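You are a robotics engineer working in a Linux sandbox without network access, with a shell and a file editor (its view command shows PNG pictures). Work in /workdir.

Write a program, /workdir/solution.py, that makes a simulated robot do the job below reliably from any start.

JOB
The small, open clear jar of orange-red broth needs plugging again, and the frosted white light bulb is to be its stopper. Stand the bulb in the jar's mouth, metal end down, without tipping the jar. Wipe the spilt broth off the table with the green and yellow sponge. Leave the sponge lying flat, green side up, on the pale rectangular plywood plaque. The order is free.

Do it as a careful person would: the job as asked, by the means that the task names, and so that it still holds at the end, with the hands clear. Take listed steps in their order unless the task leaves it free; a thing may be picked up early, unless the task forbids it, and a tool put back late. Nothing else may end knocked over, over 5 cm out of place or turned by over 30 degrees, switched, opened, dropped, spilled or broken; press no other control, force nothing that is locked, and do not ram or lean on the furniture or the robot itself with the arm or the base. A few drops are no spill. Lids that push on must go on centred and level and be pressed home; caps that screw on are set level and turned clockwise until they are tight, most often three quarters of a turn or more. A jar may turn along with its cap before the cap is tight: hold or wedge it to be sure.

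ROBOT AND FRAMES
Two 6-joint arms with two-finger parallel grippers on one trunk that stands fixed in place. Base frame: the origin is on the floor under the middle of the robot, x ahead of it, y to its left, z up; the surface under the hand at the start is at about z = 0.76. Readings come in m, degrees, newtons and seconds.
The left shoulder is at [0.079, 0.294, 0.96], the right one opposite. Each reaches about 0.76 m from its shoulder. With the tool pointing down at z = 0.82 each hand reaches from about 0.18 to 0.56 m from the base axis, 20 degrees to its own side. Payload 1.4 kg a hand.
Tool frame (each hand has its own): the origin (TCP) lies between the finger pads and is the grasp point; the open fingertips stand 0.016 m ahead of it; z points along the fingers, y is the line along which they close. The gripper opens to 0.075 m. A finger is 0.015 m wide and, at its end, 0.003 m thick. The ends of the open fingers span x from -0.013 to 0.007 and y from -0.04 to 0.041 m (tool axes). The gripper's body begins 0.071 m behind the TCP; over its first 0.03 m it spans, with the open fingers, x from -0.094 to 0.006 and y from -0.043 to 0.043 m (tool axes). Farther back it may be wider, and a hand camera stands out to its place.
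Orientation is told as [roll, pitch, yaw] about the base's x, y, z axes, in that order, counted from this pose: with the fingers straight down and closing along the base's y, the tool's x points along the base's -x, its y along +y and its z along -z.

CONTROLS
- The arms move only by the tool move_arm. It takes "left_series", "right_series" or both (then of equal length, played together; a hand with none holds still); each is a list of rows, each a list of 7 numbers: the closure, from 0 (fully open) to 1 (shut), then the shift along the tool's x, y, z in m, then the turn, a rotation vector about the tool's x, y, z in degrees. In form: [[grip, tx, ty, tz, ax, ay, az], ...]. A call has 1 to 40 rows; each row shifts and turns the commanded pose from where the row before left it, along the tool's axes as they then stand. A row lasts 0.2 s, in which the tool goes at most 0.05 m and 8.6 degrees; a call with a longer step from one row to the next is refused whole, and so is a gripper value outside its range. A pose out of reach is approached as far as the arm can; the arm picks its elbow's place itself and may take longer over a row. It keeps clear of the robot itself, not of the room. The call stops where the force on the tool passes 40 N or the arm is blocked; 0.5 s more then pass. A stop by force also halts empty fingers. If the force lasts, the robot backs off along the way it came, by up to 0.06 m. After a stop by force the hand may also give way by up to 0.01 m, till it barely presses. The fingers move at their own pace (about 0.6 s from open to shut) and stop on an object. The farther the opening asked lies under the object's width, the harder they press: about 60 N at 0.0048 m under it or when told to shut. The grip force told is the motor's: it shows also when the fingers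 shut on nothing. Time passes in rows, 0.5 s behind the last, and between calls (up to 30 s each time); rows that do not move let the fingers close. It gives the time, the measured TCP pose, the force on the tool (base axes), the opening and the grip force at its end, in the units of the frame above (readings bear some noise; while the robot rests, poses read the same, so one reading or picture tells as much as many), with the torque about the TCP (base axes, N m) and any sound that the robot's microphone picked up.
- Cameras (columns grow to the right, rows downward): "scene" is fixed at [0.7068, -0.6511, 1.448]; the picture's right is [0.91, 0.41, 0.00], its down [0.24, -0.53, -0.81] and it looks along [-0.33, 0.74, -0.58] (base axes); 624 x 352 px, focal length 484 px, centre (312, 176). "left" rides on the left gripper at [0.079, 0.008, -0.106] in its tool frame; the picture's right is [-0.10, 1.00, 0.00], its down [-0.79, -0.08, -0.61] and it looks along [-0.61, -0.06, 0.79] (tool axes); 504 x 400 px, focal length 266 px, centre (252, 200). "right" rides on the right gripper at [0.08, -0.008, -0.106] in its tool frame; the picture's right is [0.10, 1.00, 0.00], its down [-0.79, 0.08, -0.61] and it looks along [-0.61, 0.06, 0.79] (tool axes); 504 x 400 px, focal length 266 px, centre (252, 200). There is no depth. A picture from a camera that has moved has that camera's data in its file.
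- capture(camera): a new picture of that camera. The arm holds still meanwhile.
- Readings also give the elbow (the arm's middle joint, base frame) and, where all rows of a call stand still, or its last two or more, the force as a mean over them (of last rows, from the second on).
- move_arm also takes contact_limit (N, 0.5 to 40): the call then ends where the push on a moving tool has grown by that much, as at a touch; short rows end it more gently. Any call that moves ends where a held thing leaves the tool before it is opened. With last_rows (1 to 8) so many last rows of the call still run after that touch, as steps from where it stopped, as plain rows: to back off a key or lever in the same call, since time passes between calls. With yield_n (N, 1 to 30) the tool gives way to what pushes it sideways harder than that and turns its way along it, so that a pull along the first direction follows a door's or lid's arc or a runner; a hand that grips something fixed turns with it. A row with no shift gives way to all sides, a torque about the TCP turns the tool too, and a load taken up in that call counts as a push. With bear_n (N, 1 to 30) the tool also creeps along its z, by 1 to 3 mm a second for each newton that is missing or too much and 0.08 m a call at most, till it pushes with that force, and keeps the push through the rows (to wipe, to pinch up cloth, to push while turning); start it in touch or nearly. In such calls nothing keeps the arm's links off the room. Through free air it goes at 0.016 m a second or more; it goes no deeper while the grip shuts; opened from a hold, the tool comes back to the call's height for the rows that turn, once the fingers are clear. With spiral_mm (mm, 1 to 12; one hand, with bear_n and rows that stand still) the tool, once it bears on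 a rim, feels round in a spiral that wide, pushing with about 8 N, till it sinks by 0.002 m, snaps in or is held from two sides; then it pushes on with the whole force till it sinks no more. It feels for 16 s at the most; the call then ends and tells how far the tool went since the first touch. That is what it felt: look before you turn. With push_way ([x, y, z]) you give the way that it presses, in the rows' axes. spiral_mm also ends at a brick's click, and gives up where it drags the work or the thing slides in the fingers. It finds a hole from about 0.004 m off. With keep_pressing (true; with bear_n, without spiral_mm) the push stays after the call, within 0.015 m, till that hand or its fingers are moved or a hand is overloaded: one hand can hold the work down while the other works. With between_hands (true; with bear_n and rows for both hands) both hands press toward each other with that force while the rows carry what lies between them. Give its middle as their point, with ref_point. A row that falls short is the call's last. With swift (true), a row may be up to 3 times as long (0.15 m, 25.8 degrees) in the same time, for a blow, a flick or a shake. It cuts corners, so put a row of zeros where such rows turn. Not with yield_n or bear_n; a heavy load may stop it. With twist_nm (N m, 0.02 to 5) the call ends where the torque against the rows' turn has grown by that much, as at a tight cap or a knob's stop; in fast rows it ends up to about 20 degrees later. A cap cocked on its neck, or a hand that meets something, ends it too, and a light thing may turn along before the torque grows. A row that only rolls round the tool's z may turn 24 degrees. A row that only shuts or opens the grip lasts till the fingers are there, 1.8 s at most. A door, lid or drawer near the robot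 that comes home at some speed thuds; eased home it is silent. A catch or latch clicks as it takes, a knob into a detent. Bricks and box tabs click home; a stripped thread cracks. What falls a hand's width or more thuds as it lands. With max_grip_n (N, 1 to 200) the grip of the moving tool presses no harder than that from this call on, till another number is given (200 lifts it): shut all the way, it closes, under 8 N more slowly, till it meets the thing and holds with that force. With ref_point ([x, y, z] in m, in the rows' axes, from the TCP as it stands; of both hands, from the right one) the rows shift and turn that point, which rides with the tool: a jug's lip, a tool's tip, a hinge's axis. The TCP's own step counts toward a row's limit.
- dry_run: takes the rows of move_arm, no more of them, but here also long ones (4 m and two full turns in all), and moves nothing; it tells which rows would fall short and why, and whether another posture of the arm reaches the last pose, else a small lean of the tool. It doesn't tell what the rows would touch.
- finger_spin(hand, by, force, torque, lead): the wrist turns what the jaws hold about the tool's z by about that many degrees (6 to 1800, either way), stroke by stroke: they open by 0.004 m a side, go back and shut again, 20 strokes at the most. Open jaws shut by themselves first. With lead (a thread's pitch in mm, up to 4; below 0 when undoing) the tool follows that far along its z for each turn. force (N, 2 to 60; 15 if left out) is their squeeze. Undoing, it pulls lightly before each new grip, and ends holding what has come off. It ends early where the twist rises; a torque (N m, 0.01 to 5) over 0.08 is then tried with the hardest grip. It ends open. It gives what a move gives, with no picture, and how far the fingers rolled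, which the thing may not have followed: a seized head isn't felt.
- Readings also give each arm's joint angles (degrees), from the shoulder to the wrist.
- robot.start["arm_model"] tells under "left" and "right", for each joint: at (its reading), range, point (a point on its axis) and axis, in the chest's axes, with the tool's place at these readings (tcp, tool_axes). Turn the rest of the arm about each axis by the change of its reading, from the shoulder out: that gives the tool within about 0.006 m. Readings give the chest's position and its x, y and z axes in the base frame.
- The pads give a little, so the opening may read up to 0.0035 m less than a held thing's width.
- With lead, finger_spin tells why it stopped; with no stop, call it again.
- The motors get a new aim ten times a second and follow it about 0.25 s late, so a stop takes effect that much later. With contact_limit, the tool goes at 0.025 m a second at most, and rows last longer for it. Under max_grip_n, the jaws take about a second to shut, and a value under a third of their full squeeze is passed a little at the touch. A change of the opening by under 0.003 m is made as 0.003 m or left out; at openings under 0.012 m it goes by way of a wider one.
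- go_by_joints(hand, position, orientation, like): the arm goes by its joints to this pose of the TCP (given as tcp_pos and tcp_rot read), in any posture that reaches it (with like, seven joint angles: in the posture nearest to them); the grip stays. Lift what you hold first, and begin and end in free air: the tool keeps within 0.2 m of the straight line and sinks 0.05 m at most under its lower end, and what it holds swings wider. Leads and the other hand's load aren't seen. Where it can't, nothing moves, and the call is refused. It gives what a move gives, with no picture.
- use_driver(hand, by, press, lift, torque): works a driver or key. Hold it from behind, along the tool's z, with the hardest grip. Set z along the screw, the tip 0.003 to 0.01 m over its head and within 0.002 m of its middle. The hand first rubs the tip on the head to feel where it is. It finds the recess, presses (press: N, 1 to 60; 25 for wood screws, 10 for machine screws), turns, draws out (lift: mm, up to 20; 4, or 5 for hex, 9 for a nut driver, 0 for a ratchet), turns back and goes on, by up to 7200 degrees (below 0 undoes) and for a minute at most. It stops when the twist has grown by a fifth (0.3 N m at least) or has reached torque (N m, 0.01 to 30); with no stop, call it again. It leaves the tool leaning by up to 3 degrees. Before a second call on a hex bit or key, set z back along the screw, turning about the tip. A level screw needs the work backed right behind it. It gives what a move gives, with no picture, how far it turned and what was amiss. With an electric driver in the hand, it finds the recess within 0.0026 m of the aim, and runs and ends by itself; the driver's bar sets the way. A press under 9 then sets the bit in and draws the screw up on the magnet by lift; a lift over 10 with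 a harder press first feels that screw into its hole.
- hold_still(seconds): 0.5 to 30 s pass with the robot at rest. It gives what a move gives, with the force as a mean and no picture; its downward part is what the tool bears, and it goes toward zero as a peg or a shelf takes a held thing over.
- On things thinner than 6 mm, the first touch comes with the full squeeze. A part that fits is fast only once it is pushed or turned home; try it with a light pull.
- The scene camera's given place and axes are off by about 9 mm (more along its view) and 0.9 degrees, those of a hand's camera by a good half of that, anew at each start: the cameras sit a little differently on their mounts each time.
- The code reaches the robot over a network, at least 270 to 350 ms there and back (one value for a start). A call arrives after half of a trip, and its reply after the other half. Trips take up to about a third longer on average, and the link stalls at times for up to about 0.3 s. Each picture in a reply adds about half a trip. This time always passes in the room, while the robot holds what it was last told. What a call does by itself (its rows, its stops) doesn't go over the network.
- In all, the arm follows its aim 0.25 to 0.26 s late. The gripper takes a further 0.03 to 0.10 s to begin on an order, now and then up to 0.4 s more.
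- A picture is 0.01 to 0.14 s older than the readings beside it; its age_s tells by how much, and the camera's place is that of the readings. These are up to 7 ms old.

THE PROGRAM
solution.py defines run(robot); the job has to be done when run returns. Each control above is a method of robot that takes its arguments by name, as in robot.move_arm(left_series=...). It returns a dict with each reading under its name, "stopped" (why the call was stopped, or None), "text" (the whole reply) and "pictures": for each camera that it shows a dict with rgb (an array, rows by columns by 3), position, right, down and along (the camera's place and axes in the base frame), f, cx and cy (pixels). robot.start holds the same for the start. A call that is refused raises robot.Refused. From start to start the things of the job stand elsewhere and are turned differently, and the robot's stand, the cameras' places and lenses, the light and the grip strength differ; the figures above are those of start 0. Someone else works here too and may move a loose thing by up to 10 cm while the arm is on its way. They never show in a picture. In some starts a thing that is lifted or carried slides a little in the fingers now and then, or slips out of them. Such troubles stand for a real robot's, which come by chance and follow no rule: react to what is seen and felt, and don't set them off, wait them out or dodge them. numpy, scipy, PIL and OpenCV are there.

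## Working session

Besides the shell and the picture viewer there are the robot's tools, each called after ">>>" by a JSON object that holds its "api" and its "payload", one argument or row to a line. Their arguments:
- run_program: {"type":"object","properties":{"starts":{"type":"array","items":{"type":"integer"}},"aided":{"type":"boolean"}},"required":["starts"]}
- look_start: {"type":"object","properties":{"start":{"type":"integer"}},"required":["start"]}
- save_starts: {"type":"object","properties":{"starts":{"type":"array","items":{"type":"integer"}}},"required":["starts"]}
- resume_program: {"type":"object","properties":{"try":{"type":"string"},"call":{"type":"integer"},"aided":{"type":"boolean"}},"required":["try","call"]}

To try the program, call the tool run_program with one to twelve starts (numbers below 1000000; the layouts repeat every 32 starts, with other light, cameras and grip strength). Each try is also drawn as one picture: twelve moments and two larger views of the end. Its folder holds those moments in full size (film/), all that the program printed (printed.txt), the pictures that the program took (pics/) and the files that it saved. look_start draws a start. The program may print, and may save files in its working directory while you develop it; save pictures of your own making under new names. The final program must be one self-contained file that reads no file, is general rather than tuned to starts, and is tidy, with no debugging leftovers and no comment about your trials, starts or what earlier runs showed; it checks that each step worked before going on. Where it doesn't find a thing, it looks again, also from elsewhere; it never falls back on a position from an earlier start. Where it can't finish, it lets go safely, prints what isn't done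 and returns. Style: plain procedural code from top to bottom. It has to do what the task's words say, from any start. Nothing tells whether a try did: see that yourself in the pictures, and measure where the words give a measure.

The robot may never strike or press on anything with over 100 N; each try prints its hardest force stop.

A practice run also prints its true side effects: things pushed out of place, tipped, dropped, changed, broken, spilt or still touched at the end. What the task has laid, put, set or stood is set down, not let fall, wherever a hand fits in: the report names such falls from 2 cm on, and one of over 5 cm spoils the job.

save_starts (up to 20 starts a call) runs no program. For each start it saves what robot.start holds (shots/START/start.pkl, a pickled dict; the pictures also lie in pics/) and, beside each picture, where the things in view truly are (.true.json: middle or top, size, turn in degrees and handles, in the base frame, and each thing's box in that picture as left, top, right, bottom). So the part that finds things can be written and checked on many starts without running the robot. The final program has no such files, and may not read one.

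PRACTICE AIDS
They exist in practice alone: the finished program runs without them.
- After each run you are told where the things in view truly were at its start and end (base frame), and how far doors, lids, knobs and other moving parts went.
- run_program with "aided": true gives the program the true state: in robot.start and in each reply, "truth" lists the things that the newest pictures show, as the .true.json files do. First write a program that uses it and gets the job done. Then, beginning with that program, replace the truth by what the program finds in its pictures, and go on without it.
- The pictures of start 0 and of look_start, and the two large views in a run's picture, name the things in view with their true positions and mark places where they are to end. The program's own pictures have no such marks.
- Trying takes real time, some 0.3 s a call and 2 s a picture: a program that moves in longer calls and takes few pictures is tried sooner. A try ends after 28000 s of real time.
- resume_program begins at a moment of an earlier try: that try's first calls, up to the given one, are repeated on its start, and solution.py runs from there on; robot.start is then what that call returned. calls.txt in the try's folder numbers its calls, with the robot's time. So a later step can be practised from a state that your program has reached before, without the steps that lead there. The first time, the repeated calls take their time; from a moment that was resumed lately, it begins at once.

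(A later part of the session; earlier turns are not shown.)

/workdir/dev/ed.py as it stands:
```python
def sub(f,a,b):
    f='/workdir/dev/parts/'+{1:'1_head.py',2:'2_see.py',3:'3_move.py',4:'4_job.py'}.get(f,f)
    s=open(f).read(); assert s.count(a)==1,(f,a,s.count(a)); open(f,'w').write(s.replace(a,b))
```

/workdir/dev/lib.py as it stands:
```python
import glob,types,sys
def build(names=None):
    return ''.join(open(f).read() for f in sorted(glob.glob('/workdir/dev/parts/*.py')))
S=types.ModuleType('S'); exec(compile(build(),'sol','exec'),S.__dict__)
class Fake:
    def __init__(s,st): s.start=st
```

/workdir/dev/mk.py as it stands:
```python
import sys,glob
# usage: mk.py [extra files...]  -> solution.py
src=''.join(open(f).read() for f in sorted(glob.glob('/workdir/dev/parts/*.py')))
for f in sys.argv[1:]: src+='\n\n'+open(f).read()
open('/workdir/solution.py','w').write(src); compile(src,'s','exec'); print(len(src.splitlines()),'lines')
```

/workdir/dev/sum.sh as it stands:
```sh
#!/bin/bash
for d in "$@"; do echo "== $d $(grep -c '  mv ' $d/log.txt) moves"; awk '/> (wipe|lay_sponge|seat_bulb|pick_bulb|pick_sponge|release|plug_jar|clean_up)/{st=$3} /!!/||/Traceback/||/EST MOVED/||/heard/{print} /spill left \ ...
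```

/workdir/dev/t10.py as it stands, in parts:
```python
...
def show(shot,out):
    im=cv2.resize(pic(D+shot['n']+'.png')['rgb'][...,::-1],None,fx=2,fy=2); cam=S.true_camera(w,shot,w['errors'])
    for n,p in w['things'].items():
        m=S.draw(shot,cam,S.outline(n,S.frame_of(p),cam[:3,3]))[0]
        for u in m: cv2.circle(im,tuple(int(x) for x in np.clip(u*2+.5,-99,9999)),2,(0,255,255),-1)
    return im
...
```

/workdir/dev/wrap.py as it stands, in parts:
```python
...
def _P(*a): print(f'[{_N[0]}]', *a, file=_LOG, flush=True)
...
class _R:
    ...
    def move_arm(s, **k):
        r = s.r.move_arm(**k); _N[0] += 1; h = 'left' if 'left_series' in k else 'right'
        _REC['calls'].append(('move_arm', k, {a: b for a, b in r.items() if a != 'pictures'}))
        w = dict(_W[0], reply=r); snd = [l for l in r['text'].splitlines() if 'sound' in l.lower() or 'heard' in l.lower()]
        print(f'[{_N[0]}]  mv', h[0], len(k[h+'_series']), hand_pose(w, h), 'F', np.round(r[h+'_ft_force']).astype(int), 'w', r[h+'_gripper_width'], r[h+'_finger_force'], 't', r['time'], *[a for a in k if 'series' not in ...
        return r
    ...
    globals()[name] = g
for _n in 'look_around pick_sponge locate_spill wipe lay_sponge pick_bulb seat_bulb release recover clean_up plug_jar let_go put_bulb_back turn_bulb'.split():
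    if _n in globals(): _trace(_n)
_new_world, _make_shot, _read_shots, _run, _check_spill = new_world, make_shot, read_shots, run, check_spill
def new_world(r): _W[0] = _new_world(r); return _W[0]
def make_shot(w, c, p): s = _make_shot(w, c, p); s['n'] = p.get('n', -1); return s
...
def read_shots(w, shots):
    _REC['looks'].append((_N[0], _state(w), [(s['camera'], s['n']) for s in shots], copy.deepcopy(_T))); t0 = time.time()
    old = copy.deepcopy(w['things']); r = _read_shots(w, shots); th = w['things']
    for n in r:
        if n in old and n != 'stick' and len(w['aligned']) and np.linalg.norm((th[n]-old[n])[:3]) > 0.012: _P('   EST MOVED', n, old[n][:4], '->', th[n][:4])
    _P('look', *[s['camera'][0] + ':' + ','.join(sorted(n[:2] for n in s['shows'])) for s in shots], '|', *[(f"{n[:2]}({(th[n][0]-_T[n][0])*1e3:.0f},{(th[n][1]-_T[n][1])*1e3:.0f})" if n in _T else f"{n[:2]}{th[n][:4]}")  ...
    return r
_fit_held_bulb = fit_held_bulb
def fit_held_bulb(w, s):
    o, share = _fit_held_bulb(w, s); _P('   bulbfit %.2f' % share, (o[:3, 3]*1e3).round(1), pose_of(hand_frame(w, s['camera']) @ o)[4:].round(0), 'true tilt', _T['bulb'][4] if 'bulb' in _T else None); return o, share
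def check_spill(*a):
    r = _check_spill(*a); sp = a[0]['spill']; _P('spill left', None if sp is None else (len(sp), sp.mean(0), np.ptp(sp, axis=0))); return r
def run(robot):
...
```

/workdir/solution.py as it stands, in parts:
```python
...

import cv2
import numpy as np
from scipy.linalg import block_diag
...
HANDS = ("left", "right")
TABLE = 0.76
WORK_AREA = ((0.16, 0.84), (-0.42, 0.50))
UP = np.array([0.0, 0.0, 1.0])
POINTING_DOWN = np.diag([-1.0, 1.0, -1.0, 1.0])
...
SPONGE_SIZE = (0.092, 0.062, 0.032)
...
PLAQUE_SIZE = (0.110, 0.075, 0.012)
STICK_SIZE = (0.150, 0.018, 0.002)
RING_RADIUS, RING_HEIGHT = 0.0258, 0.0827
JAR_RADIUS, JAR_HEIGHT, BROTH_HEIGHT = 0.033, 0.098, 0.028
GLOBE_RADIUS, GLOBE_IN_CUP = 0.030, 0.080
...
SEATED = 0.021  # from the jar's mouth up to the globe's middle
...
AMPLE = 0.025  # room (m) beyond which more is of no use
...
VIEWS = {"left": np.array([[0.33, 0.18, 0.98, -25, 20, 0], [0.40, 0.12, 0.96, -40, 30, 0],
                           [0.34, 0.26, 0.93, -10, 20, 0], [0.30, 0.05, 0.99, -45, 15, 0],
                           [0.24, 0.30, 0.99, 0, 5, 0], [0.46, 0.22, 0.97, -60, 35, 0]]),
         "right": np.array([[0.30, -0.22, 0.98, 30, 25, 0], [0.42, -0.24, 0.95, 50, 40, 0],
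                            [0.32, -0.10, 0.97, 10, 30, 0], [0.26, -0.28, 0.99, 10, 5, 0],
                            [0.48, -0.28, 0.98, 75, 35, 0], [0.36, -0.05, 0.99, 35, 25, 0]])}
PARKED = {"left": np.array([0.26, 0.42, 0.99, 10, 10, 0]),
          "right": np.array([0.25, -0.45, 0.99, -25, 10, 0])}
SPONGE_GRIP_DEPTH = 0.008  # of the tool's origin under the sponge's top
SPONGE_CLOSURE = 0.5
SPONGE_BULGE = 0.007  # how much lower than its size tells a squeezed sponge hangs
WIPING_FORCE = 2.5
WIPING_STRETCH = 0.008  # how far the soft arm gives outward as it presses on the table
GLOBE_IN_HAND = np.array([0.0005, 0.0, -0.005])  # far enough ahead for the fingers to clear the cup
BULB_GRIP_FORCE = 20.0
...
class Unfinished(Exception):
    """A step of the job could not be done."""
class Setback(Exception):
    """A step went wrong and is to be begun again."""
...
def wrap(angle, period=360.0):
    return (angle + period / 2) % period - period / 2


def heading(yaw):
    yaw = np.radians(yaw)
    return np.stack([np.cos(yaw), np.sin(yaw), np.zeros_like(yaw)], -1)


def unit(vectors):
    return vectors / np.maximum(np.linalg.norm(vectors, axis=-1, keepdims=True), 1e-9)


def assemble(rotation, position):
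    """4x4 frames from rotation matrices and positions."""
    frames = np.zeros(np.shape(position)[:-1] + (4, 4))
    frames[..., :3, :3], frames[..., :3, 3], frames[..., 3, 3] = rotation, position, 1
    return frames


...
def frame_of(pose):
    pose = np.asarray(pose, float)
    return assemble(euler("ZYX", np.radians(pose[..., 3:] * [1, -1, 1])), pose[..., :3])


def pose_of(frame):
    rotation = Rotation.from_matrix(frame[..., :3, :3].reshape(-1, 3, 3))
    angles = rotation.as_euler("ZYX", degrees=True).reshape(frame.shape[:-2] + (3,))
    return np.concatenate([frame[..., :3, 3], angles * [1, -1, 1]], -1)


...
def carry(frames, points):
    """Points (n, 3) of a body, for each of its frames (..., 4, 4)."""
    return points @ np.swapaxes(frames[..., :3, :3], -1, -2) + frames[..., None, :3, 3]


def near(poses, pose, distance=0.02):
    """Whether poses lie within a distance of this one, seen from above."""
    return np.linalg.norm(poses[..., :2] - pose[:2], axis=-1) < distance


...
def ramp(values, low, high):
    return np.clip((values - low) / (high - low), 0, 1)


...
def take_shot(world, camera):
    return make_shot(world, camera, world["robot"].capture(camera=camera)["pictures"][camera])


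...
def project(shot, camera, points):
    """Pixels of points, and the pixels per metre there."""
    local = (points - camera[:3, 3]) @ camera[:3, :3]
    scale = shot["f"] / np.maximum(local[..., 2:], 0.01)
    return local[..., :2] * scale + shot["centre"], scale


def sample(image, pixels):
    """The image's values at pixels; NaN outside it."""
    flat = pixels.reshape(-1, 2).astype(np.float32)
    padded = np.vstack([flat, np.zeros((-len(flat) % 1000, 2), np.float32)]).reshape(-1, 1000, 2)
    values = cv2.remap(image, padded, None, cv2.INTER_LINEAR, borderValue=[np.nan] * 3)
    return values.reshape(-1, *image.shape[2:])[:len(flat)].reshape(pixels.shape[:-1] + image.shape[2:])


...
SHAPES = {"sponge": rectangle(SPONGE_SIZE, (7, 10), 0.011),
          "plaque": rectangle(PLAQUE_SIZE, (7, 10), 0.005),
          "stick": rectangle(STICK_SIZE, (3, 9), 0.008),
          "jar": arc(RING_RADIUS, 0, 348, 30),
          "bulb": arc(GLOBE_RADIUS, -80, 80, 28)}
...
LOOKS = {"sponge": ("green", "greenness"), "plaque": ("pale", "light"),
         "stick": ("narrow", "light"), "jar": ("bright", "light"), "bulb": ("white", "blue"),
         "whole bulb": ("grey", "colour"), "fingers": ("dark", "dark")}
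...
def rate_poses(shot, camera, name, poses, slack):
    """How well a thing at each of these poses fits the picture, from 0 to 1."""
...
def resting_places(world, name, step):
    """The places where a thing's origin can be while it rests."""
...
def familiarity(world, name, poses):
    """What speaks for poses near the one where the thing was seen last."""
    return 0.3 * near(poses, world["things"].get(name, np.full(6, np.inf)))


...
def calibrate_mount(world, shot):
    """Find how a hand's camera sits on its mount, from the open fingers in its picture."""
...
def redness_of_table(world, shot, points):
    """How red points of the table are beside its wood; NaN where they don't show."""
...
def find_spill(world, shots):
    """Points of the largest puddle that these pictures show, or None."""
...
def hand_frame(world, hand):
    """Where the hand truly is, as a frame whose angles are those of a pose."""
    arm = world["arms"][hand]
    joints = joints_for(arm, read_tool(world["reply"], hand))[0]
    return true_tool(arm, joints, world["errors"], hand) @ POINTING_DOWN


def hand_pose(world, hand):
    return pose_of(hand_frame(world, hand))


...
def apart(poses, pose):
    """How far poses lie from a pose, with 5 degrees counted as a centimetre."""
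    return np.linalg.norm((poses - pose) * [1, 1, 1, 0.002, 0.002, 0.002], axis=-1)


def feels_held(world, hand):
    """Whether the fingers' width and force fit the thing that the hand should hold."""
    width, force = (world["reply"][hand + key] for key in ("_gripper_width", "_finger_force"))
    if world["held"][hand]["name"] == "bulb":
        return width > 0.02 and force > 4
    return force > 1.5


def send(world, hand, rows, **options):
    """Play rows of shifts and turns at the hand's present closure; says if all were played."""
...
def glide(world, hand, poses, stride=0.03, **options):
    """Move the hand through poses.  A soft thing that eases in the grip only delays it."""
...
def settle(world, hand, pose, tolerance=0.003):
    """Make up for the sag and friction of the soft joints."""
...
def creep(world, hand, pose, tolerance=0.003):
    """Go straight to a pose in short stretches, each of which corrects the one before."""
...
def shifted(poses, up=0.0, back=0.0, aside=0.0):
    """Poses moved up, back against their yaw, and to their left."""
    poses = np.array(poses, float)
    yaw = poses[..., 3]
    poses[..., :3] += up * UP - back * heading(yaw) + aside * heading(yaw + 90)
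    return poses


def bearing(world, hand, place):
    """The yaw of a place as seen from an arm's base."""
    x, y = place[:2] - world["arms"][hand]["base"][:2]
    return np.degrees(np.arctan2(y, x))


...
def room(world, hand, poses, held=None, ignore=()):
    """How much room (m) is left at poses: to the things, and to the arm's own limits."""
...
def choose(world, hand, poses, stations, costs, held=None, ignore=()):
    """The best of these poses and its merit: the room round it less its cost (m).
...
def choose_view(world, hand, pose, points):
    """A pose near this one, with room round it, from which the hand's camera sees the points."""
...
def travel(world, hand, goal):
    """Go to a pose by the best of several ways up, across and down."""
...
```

```bash
cd /workdir/dev; cp -r parts parts_v022; python - <<'E'
from ed import sub
# ---- head
sub(1,'WORK_AREA = ((0.16, 0.84), (-0.42, 0.50))','WORK_AREA = ((0.19, 0.84), (-0.42, 0.50))')
sub(1,'''SEATED = 0.021  # from the jar's mouth up to the globe's middle
''','''GLOBE_IN_JAR = JAR_HEIGHT + 0.021
LYING = -77.0  # the tilt of a bulb that lies on the table
''')
sub(1,'''             "errors": np.zeros(42), "aligned": set(), "grip": dict.fromkeys(HANDS, 0.0),
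             "held": dict.fromkeys(HANDS), "spill": None, "wet area": None,
             "bulb lifted": False, "barred": {hand: [] for hand in HANDS},
             "lead": dict.fromkeys(HANDS, np.zeros(6))}''','''             "errors": np.zeros(42), "mounted": set(), "aligned": set(), "busy": "right",
             "grip": dict.fromkeys(HANDS, 0.0), "held": dict.fromkeys(HANDS),
             "lead": dict.fromkeys(HANDS, np.zeros(6)), "barred": {hand: [] for hand in HANDS},
             "spill": None, "wet area": None, "bulb lifted": False, "set down": set()}''')
sub(1,'''def grid(*axes):''','''def turned(poses, yaws):
    """Each of these poses, turned by each of these yaws."""
    return (np.reshape(poses, (-1, 1, 6)) + np.outer(yaws, np.eye(6)[3])).reshape(-1, 6)


def grid(*axes):''')
# ---- see
sub(2,'''def resting_places(world, name, step):
    """The places where a thing's origin can be while it rests."""
    things = world["things"]
    places = grid(*[np.arange(*limits, step) for limits in WORK_AREA], [TABLE])
    if name == "bulb" and world["bulb lifted"]:
        heights = np.full(len(places), GLOBE_RADIUS)
        for holder, height in (("cup", GLOBE_IN_CUP), ("jar", JAR_HEIGHT + SEATED)):
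            heights[near(places, things[holder], 0.056)] = np.nan
            heights[near(places, things[holder], 0.008)] = height
    else:
        heights = {"sponge": SPONGE_SIZE[2], "plaque": PLAQUE_SIZE[2], "stick": STICK_SIZE[2],
                   "jar": RING_HEIGHT, "bulb": GLOBE_IN_CUP}[name]
    if name == "sponge" and "plaque" in things:
        heights = heights + PLAQUE_SIZE[2] * near(places, things["plaque"], 0.045)
    places[:, 2] += heights
    return places[np.isfinite(places[:, 2])]
''','''def resting_poses(world, name, step):
    """The poses, but for their yaw, in which a thing can rest."""
    things = world["things"]
    height = {"sponge": SPONGE_SIZE[2], "plaque": PLAQUE_SIZE[2], "stick": STICK_SIZE[2],
              "jar": RING_HEIGHT, "bulb": GLOBE_IN_CUP}[name]
    poses = grid(*[np.arange(*limits, step) for limits in WORK_AREA], [TABLE + height], *[[0]] * 3)
    if name == "sponge" and "plaque" in things:
        poses[near(poses, things["plaque"], 0.045), 2] += PLAQUE_SIZE[2]
    if name == "bulb" and world["bulb lifted"]:
        poses[:, [2, 4]] = TABLE + GLOBE_RADIUS, LYING
        for holder, height in (("cup", GLOBE_IN_CUP), ("jar", GLOBE_IN_JAR)):
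            inside = near(poses, things[holder], 0.008)
            poses[inside, 2], poses[inside, 4] = TABLE + height, 0
            poses = poses[inside | ~near(poses, things[holder], 0.056)]
    return poses
''')
sub(2,'''    places = resting_places(world, name, step)
    probes = places[:, None] + (SHAPES[name][::6, 0] if name == "jar" else np.zeros((1, 3)))
    colour = sample(shot["maps"][LOOKS[name][0]], project(shot, camera, probes)[0])
    places = np.pad(places[np.nan_to_num(colour).mean(1) > 0.35], ((0, 0), (0, 3)))
    if not len(places):
        return np.zeros(6), 0.0
    yaws = [0] if is_round else np.arange(0, 180, 6 if name == "stick" else 12)
    poses = (places[:, None] + np.outer(yaws, np.eye(6)[3])).reshape(-1, 6)
''','''    poses = resting_poses(world, name, step)
    probes = poses[:, None, :3] + (SHAPES[name][::6, 0] if name == "jar" else np.zeros((1, 3)))
    colour = sample(shot["maps"][LOOKS[name][0]], project(shot, camera, probes)[0])
    poses = poses[np.nan_to_num(colour).mean(1) > 0.35]
    if not len(poses):
        return np.zeros(6), 0.0
    if is_round:
        poses = np.vstack([poses, turned(poses[poses[:, 4] == LYING], np.arange(45, 360, 45))])
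    else:
        poses = turned(poses, np.arange(0, 180, 6 if name == "stick" else 12))
''')
sub(2,'''    best = np.argmax(scores + np.repeat(familiarity(world, name, rough), len(around)))
    return poses[best], scores[best]
''','''    best = np.argmax(scores + np.repeat(familiarity(world, name, rough), len(around)))
    pose = poses[best]
    if pose[4] == LYING:
        ways = turned(pose, np.arange(0, 360, 3))
        pose = ways[rate_poses(shot, camera, "whole bulb", ways, 0.003).argmax()]
    return pose, scores[best]
''')
sub(2,'''        world["errors"][part], world["spread"][part, part] = error, spread
    return share > 0.5
''','''        world["errors"][part], world["spread"][part, part] = error, spread
        world["mounted"].add(hand)
''')
sub(2,'''    """Measure the things that stand in these pictures: the scene's first, then a hand's.

    Returns the names of those that show.
    """''','''    """Measure the things in these pictures, the scene's and a hand's, and note which show."""''')
sub(2,'''        world["aligned"].add(shots[1]["camera"])
    return {name for _, name, _ in sightings}
''','''        world["aligned"].add(shots[1]["camera"])
''')
sub(2,'spread = np.array([0.006, 0.001, 0.006, 0.05, 0.15, 0.05])','spread = np.array([0.006, 0.001, 0.006, 0.08, 0.15, 0.05])')
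# ---- move
sub(3,'''        world["reply"] = world["robot"].move_arm(
            **{hand + "_series": rows[first:first + 40]}, **options)
''','''        try:
            world["reply"] = world["robot"].move_arm(
                **{hand + "_series": rows[first:first + 40]}, **options)
        except world["robot"].Refused as refusal:
            raise Setback(str(refusal)) from refusal
''')
sub(3,'''def set_grip(world, hand, closure, **options):''','''def set_down(world, hand, pose):
    """Lower the hand to a pose, without insisting on the last of the way."""
    creep(world, hand, shifted(pose, 0.012), tolerance=0.002)
    glide(world, hand, [pose], 0.006)


def set_grip(world, hand, closure, **options):''')
sub(3,'''    """Go to a pose by the best of several ways up, across and down."""
    start, held''','''    """Go to a pose by the best way up, across and down, once the other hand is out of it."""
    if world["busy"] != hand:
        travel(world, world["busy"], PARKED[world["busy"]])
        world["busy"] = hand
    start, held''')
E
cat > parts/4_job.py <<'E'


# ---------------------------------------------------------------- looking

def holds(world, hand, name):
    return world["held"][hand] is not None and world["held"][hand]["name"] == name


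def check_grip(world, shot):
    """Make sure that the hand which took this picture holds the bulb, and see how."""
    offset, share = fit_held_bulb(world, shot)
    if share < 0.45:
        raise Setback("the bulb does not show in the hand")
    world["held"][shot["camera"]]["offset"] = offset


def look(world, hand):
    """Look with the scene camera and a hand's; returns the shots that were of use."""
    shots = [take_shot(world, "scene"), take_shot(world, hand)]
    if hand not in world["mounted"]:
        calibrate_mount(world, shots[1])
    if hand not in world["mounted"]:
        shots.pop()
    read_shots(world, shots)
    if holds(world, hand, "bulb"):
        check_grip(world, shots[1])
    return shots


def seen_in(shots):
    return set().union(*[shot["shows"] for shot in shots])


def look_around(world, hand, names):
    """Look from place to place till the hand is calibrated and these things have been seen."""
    missing, least = set(names), 1 if hand in world["aligned"] else 2
    lookers = [hand] + [other for other in HANDS if other != hand and not world["held"][hand]]
    stops = [(looker, view) for looker in lookers for view in VIEWS[looker]]
    for count, (looker, view) in enumerate(stops, 1):
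        travel(world, looker, view)
        missing -= seen_in(look(world, looker))
        if count >= least and hand in world["aligned"] and not missing:
            return
    raise Unfinished(f"could not find the {' or '.join(missing) or 'way of the camera'}")


def find(world, hand, names):
    """Look around unless the hand is calibrated and knows where these things are."""
    missing = sorted(set(names) - set(world["things"]))
    if missing or hand not in world["aligned"]:
        look_around(world, hand, missing)


def look_again(world, names):
    """Have these things seen as they are now."""
    if not set(names) <= seen_in(look(world, world["busy"])):
        look_around(world, world["busy"], names)


def close_in(world, hand, name, plan, views):
    """Near a thing by way of ever closer views; returns the pose at which to work on it.

    plan() gives that pose, and each of views(pose) the pose for a look.
    """
    work, stage = plan(), 0
    for _ in range(12):
        view = views[stage](work)
        travel(world, hand, view)
        settle(world, hand, view, 0.008)
        seen = name in seen_in(look(world, hand))
        if not seen:
            look_around(world, hand, [name])
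        before, work = work, plan()
        change = np.abs(work - before)
        if not seen or change[:3].max() > 0.04:
            stage = 0
        elif change[:3].max() < 0.012 and change[3:].max() < 11:
            stage += 1
        if stage == len(views):
            return work
    raise Unfinished(f"could not get at the {name}")


# ---------------------------------------------------------------- taking and leaving

def take_up(world, hand, name, offset):
    """Note that the hand now holds a thing, which has this frame in it."""
    origin = frame_of(world["things"].pop(name))
    world["held"][hand] = {"name": name, "offset": offset, "origin": origin}
    world["set down"].discard(name)


def let_go(world, hand, place):
    """Open the hand, whose load now rests in this pose."""
    name, world["held"][hand] = world["held"][hand]["name"], None
    world["things"][name] = place
    world["set down"].add(name)
    set_grip(world, hand, 0.0)


def withdraw(world, hand):
    """Draw the open fingers straight back from between them, then lift the hand."""
    pose = hand_pose(world, hand)
    back = np.pad(frame_of(pose)[:3, 2], (0, 3))
    for distance in (0.015, 0.035):
        glide(world, hand, [pose + distance * back], 0.007)
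    glide(world, hand, [pose + 0.06 * back, shifted(pose + 0.08 * back, 0.08 * (1 - back[2]))], 0.012)


def put_down(world, hand, pose):
    """Set the hand's load down with the hand at this pose, and leave it there."""
    place = pose_of(frame_of(pose) @ world["held"][hand]["offset"])
    travel(world, hand, shifted(pose, 0.075))
    set_down(world, hand, pose)
    let_go(world, hand, place)
    withdraw(world, hand)


# ---------------------------------------------------------------- the sponge

def sponge_in_hand(tilt):
    hand = frame_of([0, 0, -SPONGE_GRIP_DEPTH, 0, tilt, 0])
    return {"name": "sponge", "offset": np.linalg.inv(hand)}


def tilt_for(held):
    """The tilt of the hand at which the sponge in it is level."""
    return pose_of(np.linalg.inv(held["offset"]))[4]


def plan_strokes(world, held):
    """A sideways stroke from beside the spill across most of it: its ends and its merit."""
    spill, z = world["spill"], TABLE + SPONGE_SIZE[2] - SPONGE_GRIP_DEPTH
    middle = spill.mean(0)
    options = grid(np.arange(-60, 61, 10), np.arange(-0.03, 0.031, 0.005), [-1, 1],
                   [0.02, 0.03, 0.04])
    yaws = bearing(world, "left", middle) + options[:, 0]
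    _, back, side, beyond = options.T[..., None]
    along = np.abs(heading(yaws) @ (spill - middle).T + back)
    across = side * (heading(yaws + 90) @ (spill - middle).T)
    before = across.max(1, keepdims=True) + SPONGE_SIZE[1] / 2
    inside = np.minimum(SPONGE_SIZE[0] / 2 - along, 0.02 + beyond + across)
    poses = turned([*middle[:2], z, 0, tilt_for(held), 0], yaws)
    stops = np.stack([shifted(poses, 0, back, side * aside)
                      for aside in (before, -beyond, before + 0.015, 0)], 1)
    least = room(world, "left", stops, held).min(1).clip(None, AMPLE)
    merits = (least - 0.1 * (least < 0.004) - 0.1 * (1 - ramp(inside, 0, 0.014).mean(1))
              - 0.00015 * np.abs(options[:, 0]) + 0.1 * options[:, 3] + 0.25 * options[:, 1])
    return stops[merits.argmax(), :2], merits.max()


def plan_laying(world, held):
    """The hand's pose that lays the sponge on the plaque, lengthwise if it can, and its merit."""
    plaque = world["things"]["plaque"]
    z = plaque[2] + SPONGE_SIZE[2] - SPONGE_GRIP_DEPTH + SPONGE_BULGE
    yaws = wrap(plaque[3] + np.arange(0, 360, 10))
    poses = turned([*plaque[:2], z, 0, tilt_for(held), 0], yaws)
    costs = (0.00015 * np.abs(wrap(yaws - plaque[3], 180))
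             + 0.00001 * np.abs(yaws - bearing(world, "left", plaque)))
    return choose(world, "left", poses, [(0.03, 0), (0.07, 0.02)], costs, held, ["plaque"])


def plan_sponge_grip(world):
    """A grip across the sponge, at a tilt that also suits the spill and the plaque."""
    sponge = world["things"]["sponge"]
    poses = np.array([[*(sponge[:3] - UP * SPONGE_GRIP_DEPTH), wrap(sponge[3] + turn), tilt, 0]
                      for turn, tilt in grid([0, 180], [0, 10, 20, 30, 40])])
    costs = 0.00002 * np.abs(poses[:, 3] - bearing(world, "left", sponge))
    for tilt in np.unique(poses[:, 4]):
        held = sponge_in_hand(tilt)
        merit = plan_laying(world, held)[1] - 0.0001 * abs(tilt - 20)
        if world["spill"] is not None:
            merit += plan_strokes(world, held)[1]
        costs[poses[:, 4] == tilt] -= merit
    return choose(world, "left", poses, [(0.05, 0), (0.1, 0.02)], costs, None,
                  ["sponge", "plaque"])[0]


def pick_sponge(world):
    """Take the sponge in the left hand, unless it is there already."""
    if holds(world, "left", "sponge"):
        return
    find(world, "left", ["sponge", "plaque"])
    grip = close_in(world, "left", "sponge", lambda: plan_sponge_grip(world),
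                    [lambda pose: shifted(pose, 0.11, 0.03), lambda pose: shifted(pose, 0.05)])
    creep(world, "left", grip)
    set_grip(world, "left", SPONGE_CLOSURE)
    world["things"]["sponge"][3] = grip[3]
    take_up(world, "left", "sponge", sponge_in_hand(grip[4])["offset"])
    creep(world, "left", shifted(grip, 0.04))


def over_spill(world, points):
    """A pose with the left hand on these points of the table."""
    middle, held = points.mean(0), world["held"]["left"]
    return np.array([*middle[:2], TABLE + SPONGE_SIZE[2], bearing(world, "left", middle),
                     tilt_for(held) if held else 20, 0])


def locate_spill(world):
    """Find the puddle from afar, then take a near look at it and at what lies round it."""
    for view in VIEWS["left"][[2, 1, 0, 5, 4]]:
        travel(world, "left", view)
        shots = look(world, "left")
        spill = find_spill(world, shots) if "jar" in seen_in(shots) else None
        if spill is None:
            continue
        pose = over_spill(world, spill)
        around = grid(*[[-0.04, 0, 0.04]] * 2, [0]) + [*pose[:2], TABLE]
        beyond = around + 0.1 * heading(pose[3])
        travel(world, "left", choose_view(world, "left", pose, np.vstack([around, beyond])))
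        world["spill"] = find_spill(world, look(world, "left"))
        if world["spill"] is not None:
            area = world["spill"][:, None] + grid(*[[-0.012, 0, 0.012]] * 2, [0])
            world["wet area"] = np.unique(area.reshape(-1, 3).round(4), axis=0)
            return
    raise Unfinished("could not find the spill")


def check_spill(world):
    """Look from near by what is left of the puddle; says whether any is."""
    area = world["wet area"]
    redness = np.full(len(area), np.nan)
    for _ in range(3):
        unseen = area[np.isnan(redness)]
        unseen = unseen[::1 + len(unseen) // 40]
        travel(world, "left", choose_view(world, "left", over_spill(world, area), unseen))
        for shot in look(world, "left"):
            redness = np.fmax(redness, redness_of_table(world, shot, area))
        if np.isfinite(redness).mean() > 0.97:
            break
    wet = np.nan_to_num(redness) > 1.5
    world["spill"] = area[wet] if wet.sum() >= 5 else None
    return world["spill"] is not None


def rub(world, start, turn):
    """Press the sponge on the table at one pose and rub it to another and back, twice."""
    outward = heading(bearing(world, "left", start))
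    start, turn = (pose - np.pad(WIPING_STRETCH * outward, (0, 3)) for pose in (start, turn))
    travel(world, "left", shifted(start, 0.03))
    creep(world, "left", start)
    push = -unit(UP + 0.4 * outward)
    tool = hand_frame(world, "left") @ POINTING_DOWN
    press = {"bear_n": WIPING_FORCE, "push_way": (push @ tool[:3, :3]).tolist()}
    send(world, "left", np.zeros((5, 6)), **press)
    for end in (turn, start, turn, start):
        shift = (end - hand_pose(world, "left")) * [1, 1, 0, 0, 0, 0]
        way = unit(shift)
        for _ in range(4):
            glide(world, "left", [hand_pose(world, "left") + shift], 0.012, **press)
            short = way @ (end - hand_pose(world, "left"))
            if short < 0.005:
                break
            shift = short * way
    creep(world, "left", shifted(start, 0.045))


def wipe_table(world):
    """Rub the sponge to and fro over the spill till the pictures show none of it."""
    if world["wet area"] is None:
        find(world, "left", ["sponge", "plaque", "jar", "bulb"])
        locate_spill(world)
    pick_sponge(world)
    for _ in range(5):
        if not check_spill(world):
            return
        rub(world, *plan_strokes(world, world["held"]["left"])[0])
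    raise Unfinished("some of the spill is left")


def table_is_dry(world):
    return world["wet area"] is not None and world["spill"] is None


def lay_sponge(world):
    """Lay the sponge flat on the plaque."""
    def beside(pose):
        plaque = carry(frame_of(world["things"]["plaque"]), SHAPES["plaque"][:, 0])
        return choose_view(world, "left", pose, plaque)

    pick_sponge(world)
    pose = close_in(world, "left", "plaque",
                    lambda: plan_laying(world, world["held"]["left"])[0], [beside])
    travel(world, "left", shifted(pose, 0.05))
    look(world, "left")
    if not near(world["things"]["plaque"], pose, 0.01):
        raise Setback("the plaque has been moved")
    set_down(world, "left", pose)
    let_go(world, "left", shifted(pose, SPONGE_GRIP_DEPTH - SPONGE_BULGE) * [1, 1, 1, 1, 0, 0])
    withdraw(world, "left")
    for _ in range(2):
        if "sponge" in seen_in(look(world, "left")):
            return
        set_down(world, "left", pose)  # strips the sponge off a finger that it clings to
        withdraw(world, "left")


def sponge_is_on_plaque(world):
    if "sponge" not in world["set down"]:
        return False
    look_again(world, ["sponge"])
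    return near(world["things"]["sponge"], world["things"]["plaque"], 0.018)


# ---------------------------------------------------------------- the bulb

def can_be_seated(offset):
    """Whether a bulb with this frame in the hand has its metal end toward the camera's side."""
    return offset[0, 2] > np.sin(np.radians(20))


def plan_seating(world, hand, held):
    """The hand's pose that seats the bulb in the jar's mouth, and its merit."""
    jar = world["things"]["jar"]
    yaws, leans = grid(np.arange(-180, 180, 5), [0, -4, 4, -8, 8]).T
    mouths = frame_of([[*jar[:2], TABLE + JAR_HEIGHT, yaw, lean, 0] for yaw, lean in zip(yaws, leans)])
    globes = mouths @ assemble(np.eye(3), UP * (GLOBE_IN_JAR - JAR_HEIGHT))
    poses = pose_of(globes @ np.linalg.inv(held["offset"]))
    costs = 0.0001 * np.abs(poses[:, 3] - bearing(world, hand, jar)) + 0.002 * np.abs(leans)
    return choose(world, hand, poses, [(0.04, 0), (0.075, 0), (0.04, 0.06)], costs, held, ["jar"])


def plan_bulb_grip(world, hand):
    """A grip round the globe from which the hand can seat the bulb, and its merit."""
    bulb = world["things"]["bulb"]
    ahead = bearing(world, hand, bulb)
    if bulb[4] == LYING:
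        turns, tilts = np.array([0, -15, 15, 180, 165, 195]), np.arange(-35, 26, 10)
        yaws, tilts = grid(wrap(bulb[3] + turns), tilts).T
        costs = 0.0003 * np.abs(wrap(yaws - bulb[3], 180)) + 0.0001 * np.abs(tilts)
    else:
        yaws, tilts = grid(ahead + np.arange(-50, 51, 10), np.arange(30, 76, 5)).T
        costs = 0.0001 * np.abs(yaws - ahead) + 0.0002 * np.abs(tilts - 45)
    frames = frame_of([[*bulb[:3], yaw, tilt, 0] for yaw, tilt in zip(yaws, tilts)])
    frames = frames @ assemble(np.eye(3), -GLOBE_IN_HAND)
    poses, merits = pose_of(frames), {}
    for index, pose in enumerate(poses):
        offset = np.linalg.inv(frames[index]) @ frame_of(bulb_facing(bulb, pose))
        kind = tuple(offset[:3, 2].round(3))
        if kind not in merits:
            held = {"name": "bulb", "offset": offset}
            merits[kind] = plan_seating(world, hand, held)[1] if can_be_seated(offset) else -0.05
        costs[index] -= merits[kind]
    holders = [name for name in ("cup", "jar") if near(world["things"][name], bulb)]
    return choose(world, hand, poses, [(0.03, 0.035), (0.08, 0.04), (0.09, 0)], costs, None,
                  ["bulb", *holders])


def bulb_facing(bulb, pose):
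    """The bulb's pose; if it stands, with the yaw of this one."""
    return bulb if bulb[4] == LYING else np.array([*bulb[:3], pose[3], 0, 0])


def pick_bulb(world, hand):
    grip = close_in(world, hand, "bulb", lambda: plan_bulb_grip(world, hand)[0],
                    [lambda pose: shifted(pose, 0.12, 0.09), lambda pose: shifted(pose, 0.07, 0.045),
                     lambda pose: shifted(pose, 0.03, 0.03)])
    creep(world, hand, grip, tolerance=0.002)
    width = set_grip(world, hand, 1.0, max_grip_n=BULB_GRIP_FORCE)
    if not -0.005 < width - 2 * GLOBE_RADIUS < 0.002:
        raise Setback("the bulb is not in the hand")
    bulb = world["things"]["bulb"] = bulb_facing(world["things"]["bulb"], grip)
    offset = np.linalg.inv(hand_frame(world, hand)) @ frame_of(bulb)
    offset[1, 3] = 0
    take_up(world, hand, "bulb", offset)
    world["bulb lifted"] = True
    creep(world, hand, shifted(grip, 0.045))
    glide(world, hand, [shifted(grip, 0.09)], 0.012)


def turn_bulb(world, hand):
    """Lay the bulb on a free spot, turned so that the hand can take it the right way round."""
    held = world["held"][hand]
    places = grid(np.arange(0.3, 0.56, 0.02), np.arange(-0.3, 0.31, 0.02), [TABLE + GLOBE_RADIUS],
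                  np.arange(-180, 180, 20), [LYING], [0])
    poses = pose_of(frame_of(places) @ np.linalg.inv(held["offset"]))
    next_grips = places * [1, 1, 1, 1, 0, 0] + [0, 0, 0, 0, -25, 0]
    costs = (0.02 * np.linalg.norm((poses - hand_pose(world, hand))[:, :2], axis=1)
             - room(world, hand, next_grips).clip(None, AMPLE))
    put_down(world, hand, choose(world, hand, poses, [(0.075, 0)], costs, held)[0])


def seat_bulb(world, hand):
    def plan():
        return plan_seating(world, hand, world["held"][hand])[0]

    def beside(pose):
        ring = carry(frame_of(world["things"]["jar"]), SHAPES["jar"][:, 0])
        return choose_view(world, hand, pose, ring)

    check_grip(world, take_shot(world, hand))
    pose = close_in(world, hand, "jar", plan, [beside])
    travel(world, hand, shifted(pose, 0.07))
    for height in (0.07, 0.04):
        creep(world, hand, shifted(pose, height))
        look(world, hand)
        before, pose = pose, plan()
        if np.abs(pose - before)[:3].max() > 0.008 or np.abs(pose - before)[3:].max() > 6:
            raise Setback("the bulb is out of line with the jar")
        settle(world, hand, shifted(pose, height), 0.002)
    jar = world["things"]["jar"].copy()
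    set_down(world, hand, pose)
    read_shots(world, [take_shot(world, "scene")])
    if not near(world["things"]["jar"], jar, 0.01):
        raise Setback("the jar has been moved")
    let_go(world, hand, np.array([*jar[:2], TABLE + GLOBE_IN_JAR, 0, 0, 0]))
    withdraw(world, hand)


def plug_jar(world):
    """Stand the bulb in the jar's mouth."""
    hand = world["busy"]
    if not holds(world, hand, "bulb"):
        look_around(world, "right", ["jar", "bulb"])
        hand = max(HANDS, key=lambda each: plan_bulb_grip(world, each)[1] + 0.01 * (each == "right"))
        find(world, hand, [])
        pick_bulb(world, hand)
    if can_be_seated(world["held"][hand]["offset"]):
        seat_bulb(world, hand)
    else:
        turn_bulb(world, hand)


def bulb_is_in_jar(world):
    if "bulb" not in world["set down"]:
        return False
    look_again(world, ["bulb", "jar"])
    return near(world["things"]["bulb"], world["things"]["jar"], 0.008)


# ---------------------------------------------------------------- the job

def clear_hand(world):
    """Put back what the busy hand still holds, and take it out of the way."""
    hand = world["busy"]
    held = world["held"][hand]
    if held:
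        put_down(world, hand, pose_of(held["origin"] @ np.linalg.inv(held["offset"])))
    travel(world, hand, PARKED[hand])


def hand_is_clear(world):
    hand = world["busy"]
    return not world["held"][hand] and apart(hand_pose(world, hand), PARKED[hand]) < 0.05


def recover(world):
    """Open the busy hand if it holds nothing, and lift it clear of the things."""
    hand = world["busy"]
    if world["held"][hand] and not feels_held(world, hand):
        world["held"][hand] = None
    if not world["held"][hand] and world["grip"][hand]:
        set_grip(world, hand, 0.0)
    pose = hand_pose(world, hand)
    if pose[2] < 0.95:
        glide(world, hand, [shifted(pose, min(0.08, 0.96 - pose[2]))], 0.01)


def achieve(world, step, is_done):
    """Do a step till its result is seen to hold; says whether it does."""
    for tries_left in range(6, -1, -1):
        try:
            if is_done(world):
                return True
            if tries_left:
                step(world)
        except Setback as trouble:
            print(f"Trying again: {trouble}.")
            with suppress(Setback):
                recover(world)
        except Unfinished as trouble:
            print(f"Giving up: {trouble}.")
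            break
    return False


def run(robot):
    world = new_world(robot)
    for hand in HANDS:
        calibrate_mount(world, make_shot(world, hand, robot.start["pictures"][hand]))
    read_shots(world, [make_shot(world, "scene", robot.start["pictures"]["scene"])])

    # The second round checks that all still holds, and makes up for what does not.
    for _ in range(2):
        wiped = achieve(world, wipe_table, table_is_dry)
        laid = achieve(world, lay_sponge, sponge_is_on_plaque)
        achieve(world, clear_hand, hand_is_clear)
        plugged = achieve(world, plug_jar, bulb_is_in_jar)
        clear = achieve(world, clear_hand, hand_is_clear)

    for done, task in ((wiped, "the spill is not wiped up"),
                       (laid, "the sponge is not on the plaque"),
                       (plugged, "the bulb is not in the jar"),
                       (clear, "the hands are not clear")):
        if not done:
            print(f"Not done: {task}.")
E
python - <<'E'
from ed import sub
sub(1,'''import cv2
''','''from contextlib import suppress

import cv2
''')
s=open('wrap.py').read()
s=s.replace("'look_around pick_sponge locate_spill wipe lay_sponge pick_bulb seat_bulb release recover clean_up plug_jar let_go put_bulb_back turn_bulb'","'look_around pick_sponge locate_spill wipe_table lay_sponge pick_bulb seat_bulb recover plug_jar let_go put_down turn_bulb clear_hand'")
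s=s.replace("old = copy.deepcopy(w['things']); r = _read_shots(w, shots); th","old = copy.deepcopy(w['things']); _read_shots(w, shots); r = seen_in(shots); th")
s=s.replace("""'%.1fs' % (time.time()-t0))
    return r""","""'%.1fs' % (time.time()-t0))""")
s=s.replace("if n in old and n != 'stick' and len(w['aligned']) and","if n in old and n != 'stick' and _N[0] > 4 and")
open('wrap.py','w').write(s)
s=open('sum.sh').read().replace('wipe|lay_sponge|seat_bulb|pick_bulb|pick_sponge|release|plug_jar|clean_up','wipe_table|lay_sponge|seat_bulb|pick_bulb|pick_sponge|let_go|plug_jar').replace('st=="release"','st=="let_go"')
open('sum.sh','w').write(s)
E
python mk.py wrap.py; grep -n "SEATED\|resting_places" parts/*; python -m pyflakes ../solution.py 2>&1 | head; cat t13.py
```

```text
1564 lines
python3.13: No module named pyflakes
from common import *
from lib import *
import time
for s in range(32):
    st,T,B=load(s); w=S.new_world(Fake(st))
    if 'jar' not in T: T['jar']=np.array([T['bulb'][0]+.16,T['bulb'][1]+.02,0,0])
    if 'stick' not in T: T['stick']=np.array([T['bulb'][0]+.184,T['bulb'][1]+.253,0,-23])
    for n,z in dict(sponge=.792,plaque=.772,stick=.762,jar=.8427,bulb=.84).items(): w['things'][n]=np.array([*T[n][:2],z,T[n][3],0,0])
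    w['things']['cup']=w['things']['bulb']; c=T['bulb'][:2]+[.07,.30]
    P=S.grid(np.arange(-.03,.031,.002),np.arange(-.03,.031,.002)); P=P[np.linalg.norm(P,axis=1)<.031]; w['spill']=np.c_[P+c,np.full(len(P),.76)]
    t0=time.time(); g=S.plan_sponge_grip(w); t1=time.time()-t0; held=S.sponge_in_hand(g[4]); r=S.room(w,'left',g,None,['sponge'])
    del w['things']['sponge']
    e,m=S.plan_strokes(w,held); l,ml=S.plan_laying(w,held)
    o=f"{s:2d} sp y{g[3]:4.0f} t{g[4]:2.0f} r{r*1e3:3.0f} | wipe y{e[0,3]:4.0f} len{np.linalg.norm(e[0]-e[1])*1e3:3.0f} m{m*1e3:3.0f} | lay off{S.wrap(l[3]-T['plaque'][3],180):3.0f} r{S.room(w,'left',l,held,['plaque'])*1e3:3.0f} m{ml*1e3:3.0f}"
    w['things']['sponge']=l*[1,1,1,1,0,0]+[0,0,.008,0,0,0]
    for h in ['right']:
        g,m=S.plan_bulb_grip(w,h); held={'name':'bulb','offset':np.linalg.inv(S.frame_of([0,0,0,0,g[4],0]))}; p,mp=S.plan_seating(w,h,held)
        o+=f" | {h[0]} y{g[3]:4.0f} t{g[4]:2.0f} m{m*1e3:3.0f} seat t{p[4]:2.0f} m{mp*1e3:3.0f}"
    print(o)
print(t1)
```

```bash
cd /workdir/dev; python - <<'E'
from ed import sub
sub(4,'''def check_spill(world):
    """Look from near by what is left of the puddle; says whether any is."""''','''def spill_left(world):
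    """The points of the puddle that a near look still shows wet."""''')
sub(4,'''    wet = np.nan_to_num(redness) > 1.5
    world["spill"] = area[wet] if wet.sum() >= 5 else None
    return world["spill"] is not None
''','''    wet = np.nan_to_num(redness) > 1.5
    return area[wet] if wet.sum() >= 5 else None
''')
sub(4,'''"""The points of the puddle that a near look still shows wet."""''','''"""The points of the puddle that a near look still shows wet, or None."""''')
sub(4,'''    for _ in range(5):
        if not check_spill(world):
            return
        rub(world, *plan_strokes(world, world["held"]["left"])[0])
''','''    spill = spill_left(world)
    if spill is not None:
        world["spill"] = spill
    for _ in range(5):
        rub(world, *plan_strokes(world, world["held"]["left"])[0])
        world["spill"] = spill_left(world)
        if world["spill"] is None:
            return
''')
sub(4,'''"""Draw the open fingers straight back from between them, then lift the hand."""''','''"""Draw the open fingers straight back off what lies between them, and lift the hand."""''')
sub(4,'    if bulb[4] == LYING:\n','    if lies(bulb):\n')
sub(4,'return bulb if bulb[4] == LYING else','return bulb if lies(bulb) else')
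sub(2,'poses[poses[:, 4] == LYING]','poses[lies(poses)]')
sub(2,'if pose[4] == LYING:','if lies(pose):')
sub(1,'''def turned(poses, yaws):''','''def lies(poses):
    """Whether a thing in these poses lies on its side."""
    return poses[..., 4] < LYING / 2


def turned(poses, yaws):''')
s=open('wrap.py').read()
s=s.replace("_run, _check_spill = new_world, make_shot, read_shots, run, check_spill","_run, _spill_left = new_world, make_shot, read_shots, run, spill_left")
s=s.replace("""def check_spill(*a):
    r = _check_spill(*a); sp = a[0]['spill']; _P('spill left', None if sp is None else (len(sp), sp.mean(0), np.ptp(sp, axis=0))); return r""","""def spill_left(*a):
    sp = _spill_left(*a); _P('spill left', None if sp is None else (len(sp), sp.mean(0), np.ptp(sp, axis=0))); return sp""")
open('wrap.py','w').write(s)
E
python mk.py wrap.py; python t13.py | head -8
```

```text
1572 lines
 0 sp y   5 t30 r131 | wipe y -15 len102 m 28 | lay off  0 r 90 m 25 | r y  19 t65 m 46 seat t65 m 22
 1 sp y  63 t30 r 39 | wipe y -25 len 81 m 24 | lay off  0 r 52 m 24 | r y  19 t45 m 50 seat t45 m 25
 2 sp y -11 t20 r 46 | wipe y -21 len101 m 29 | lay off  0 r116 m 25 | r y  15 t55 m 48 seat t55 m 25
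 3 sp y -66 t20 r 92 | wipe y -10 len102 m 28 | lay off  0 r 58 m 25 | r y  37 t45 m 49 seat t45 m 25
 4 sp y -32 t30 r 81 | wipe y -15 len102 m 28 | lay off  0 r 55 m 24 | r y  19 t50 m 49 seat t50 m 25
 5 sp y -79 t20 r 89 | wipe y -18 len101 m 29 | lay off  0 r 28 m 25 | r y  23 t45 m 50 seat t45 m 25
 6 sp y -16 t40 r 31 | wipe y -15 len102 m 28 | lay off  0 r 26 m 24 | r y  19 t50 m 49 seat t50 m 25
 7 sp y  38 t40 r119 | wipe y -10 len102 m 28 | lay off-10 r 27 m 23 | r y  27 t60 m 47 seat t60 m 25
```

>>> {"api": "run_program", "payload": {
  "starts": [201]
}}

```text
start 201: the program ran to its end; ended at 234 s after 126 calls; force stops 0; side effects: none; picture: runs/023_start201/film.png
truly, at the start (base frame, m): frosted bulb middle [0.48, -0.09, 0.817], turned -90.0 degrees; bead jar top [0.557, 0.011, 0.764], turned -161.0 degrees; sponge middle [0.372, 0.234, 0.776]; plywood plaque top [0.364, 0.086, 0.772], turned 112.0 degrees; plywood plaque middle [0.364, 0.086, 0.766], turned -160.0 degrees; tweezers arm middle [0.601, -0.334, 0.764], turned to -0.0 degrees (shut 0.0, open 4.0); tweezers middle [0.611, -0.327, 0.764], turned -90.0 degrees; bead jar middle [0.557, 0.011, 0.809], turned -161.0 degrees; hard rubber glue board middle [0.64, -0.51, 0.761], turned -88.0 degrees; white mixing cup middle [0.48, -0.09, 0.79], turned -90.0 degrees; wide craft stick middle [0.663, 0.163, 0.761], turned -23.0 degrees
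truly, at the end (base frame, m): frosted bulb middle [0.557, 0.011, 0.856], turned -86.0 degrees; bead jar top [0.557, 0.011, 0.764], turned -161.0 degrees; sponge middle [0.365, 0.089, 0.788]; plywood plaque top [0.364, 0.086, 0.772], turned 112.0 degrees; tweezers arm middle [0.601, -0.334, 0.764], turned to -0.0 degrees (shut 0.0, open 4.0); tweezers middle [0.611, -0.327, 0.764], turned -90.0 degrees; plywood plaque middle [0.364, 0.086, 0.766], turned -160.0 degrees
truly, parts that move: tweezers arm turns from 0 (shut) to 4 (open) degrees: -0 at the start, -0 to -0 on the way, -0 at the end; turntable plate turns from 0 (shut) to 360 (open) degrees: -0 at the start, -0 to -0 on the way, -0 at the end
```

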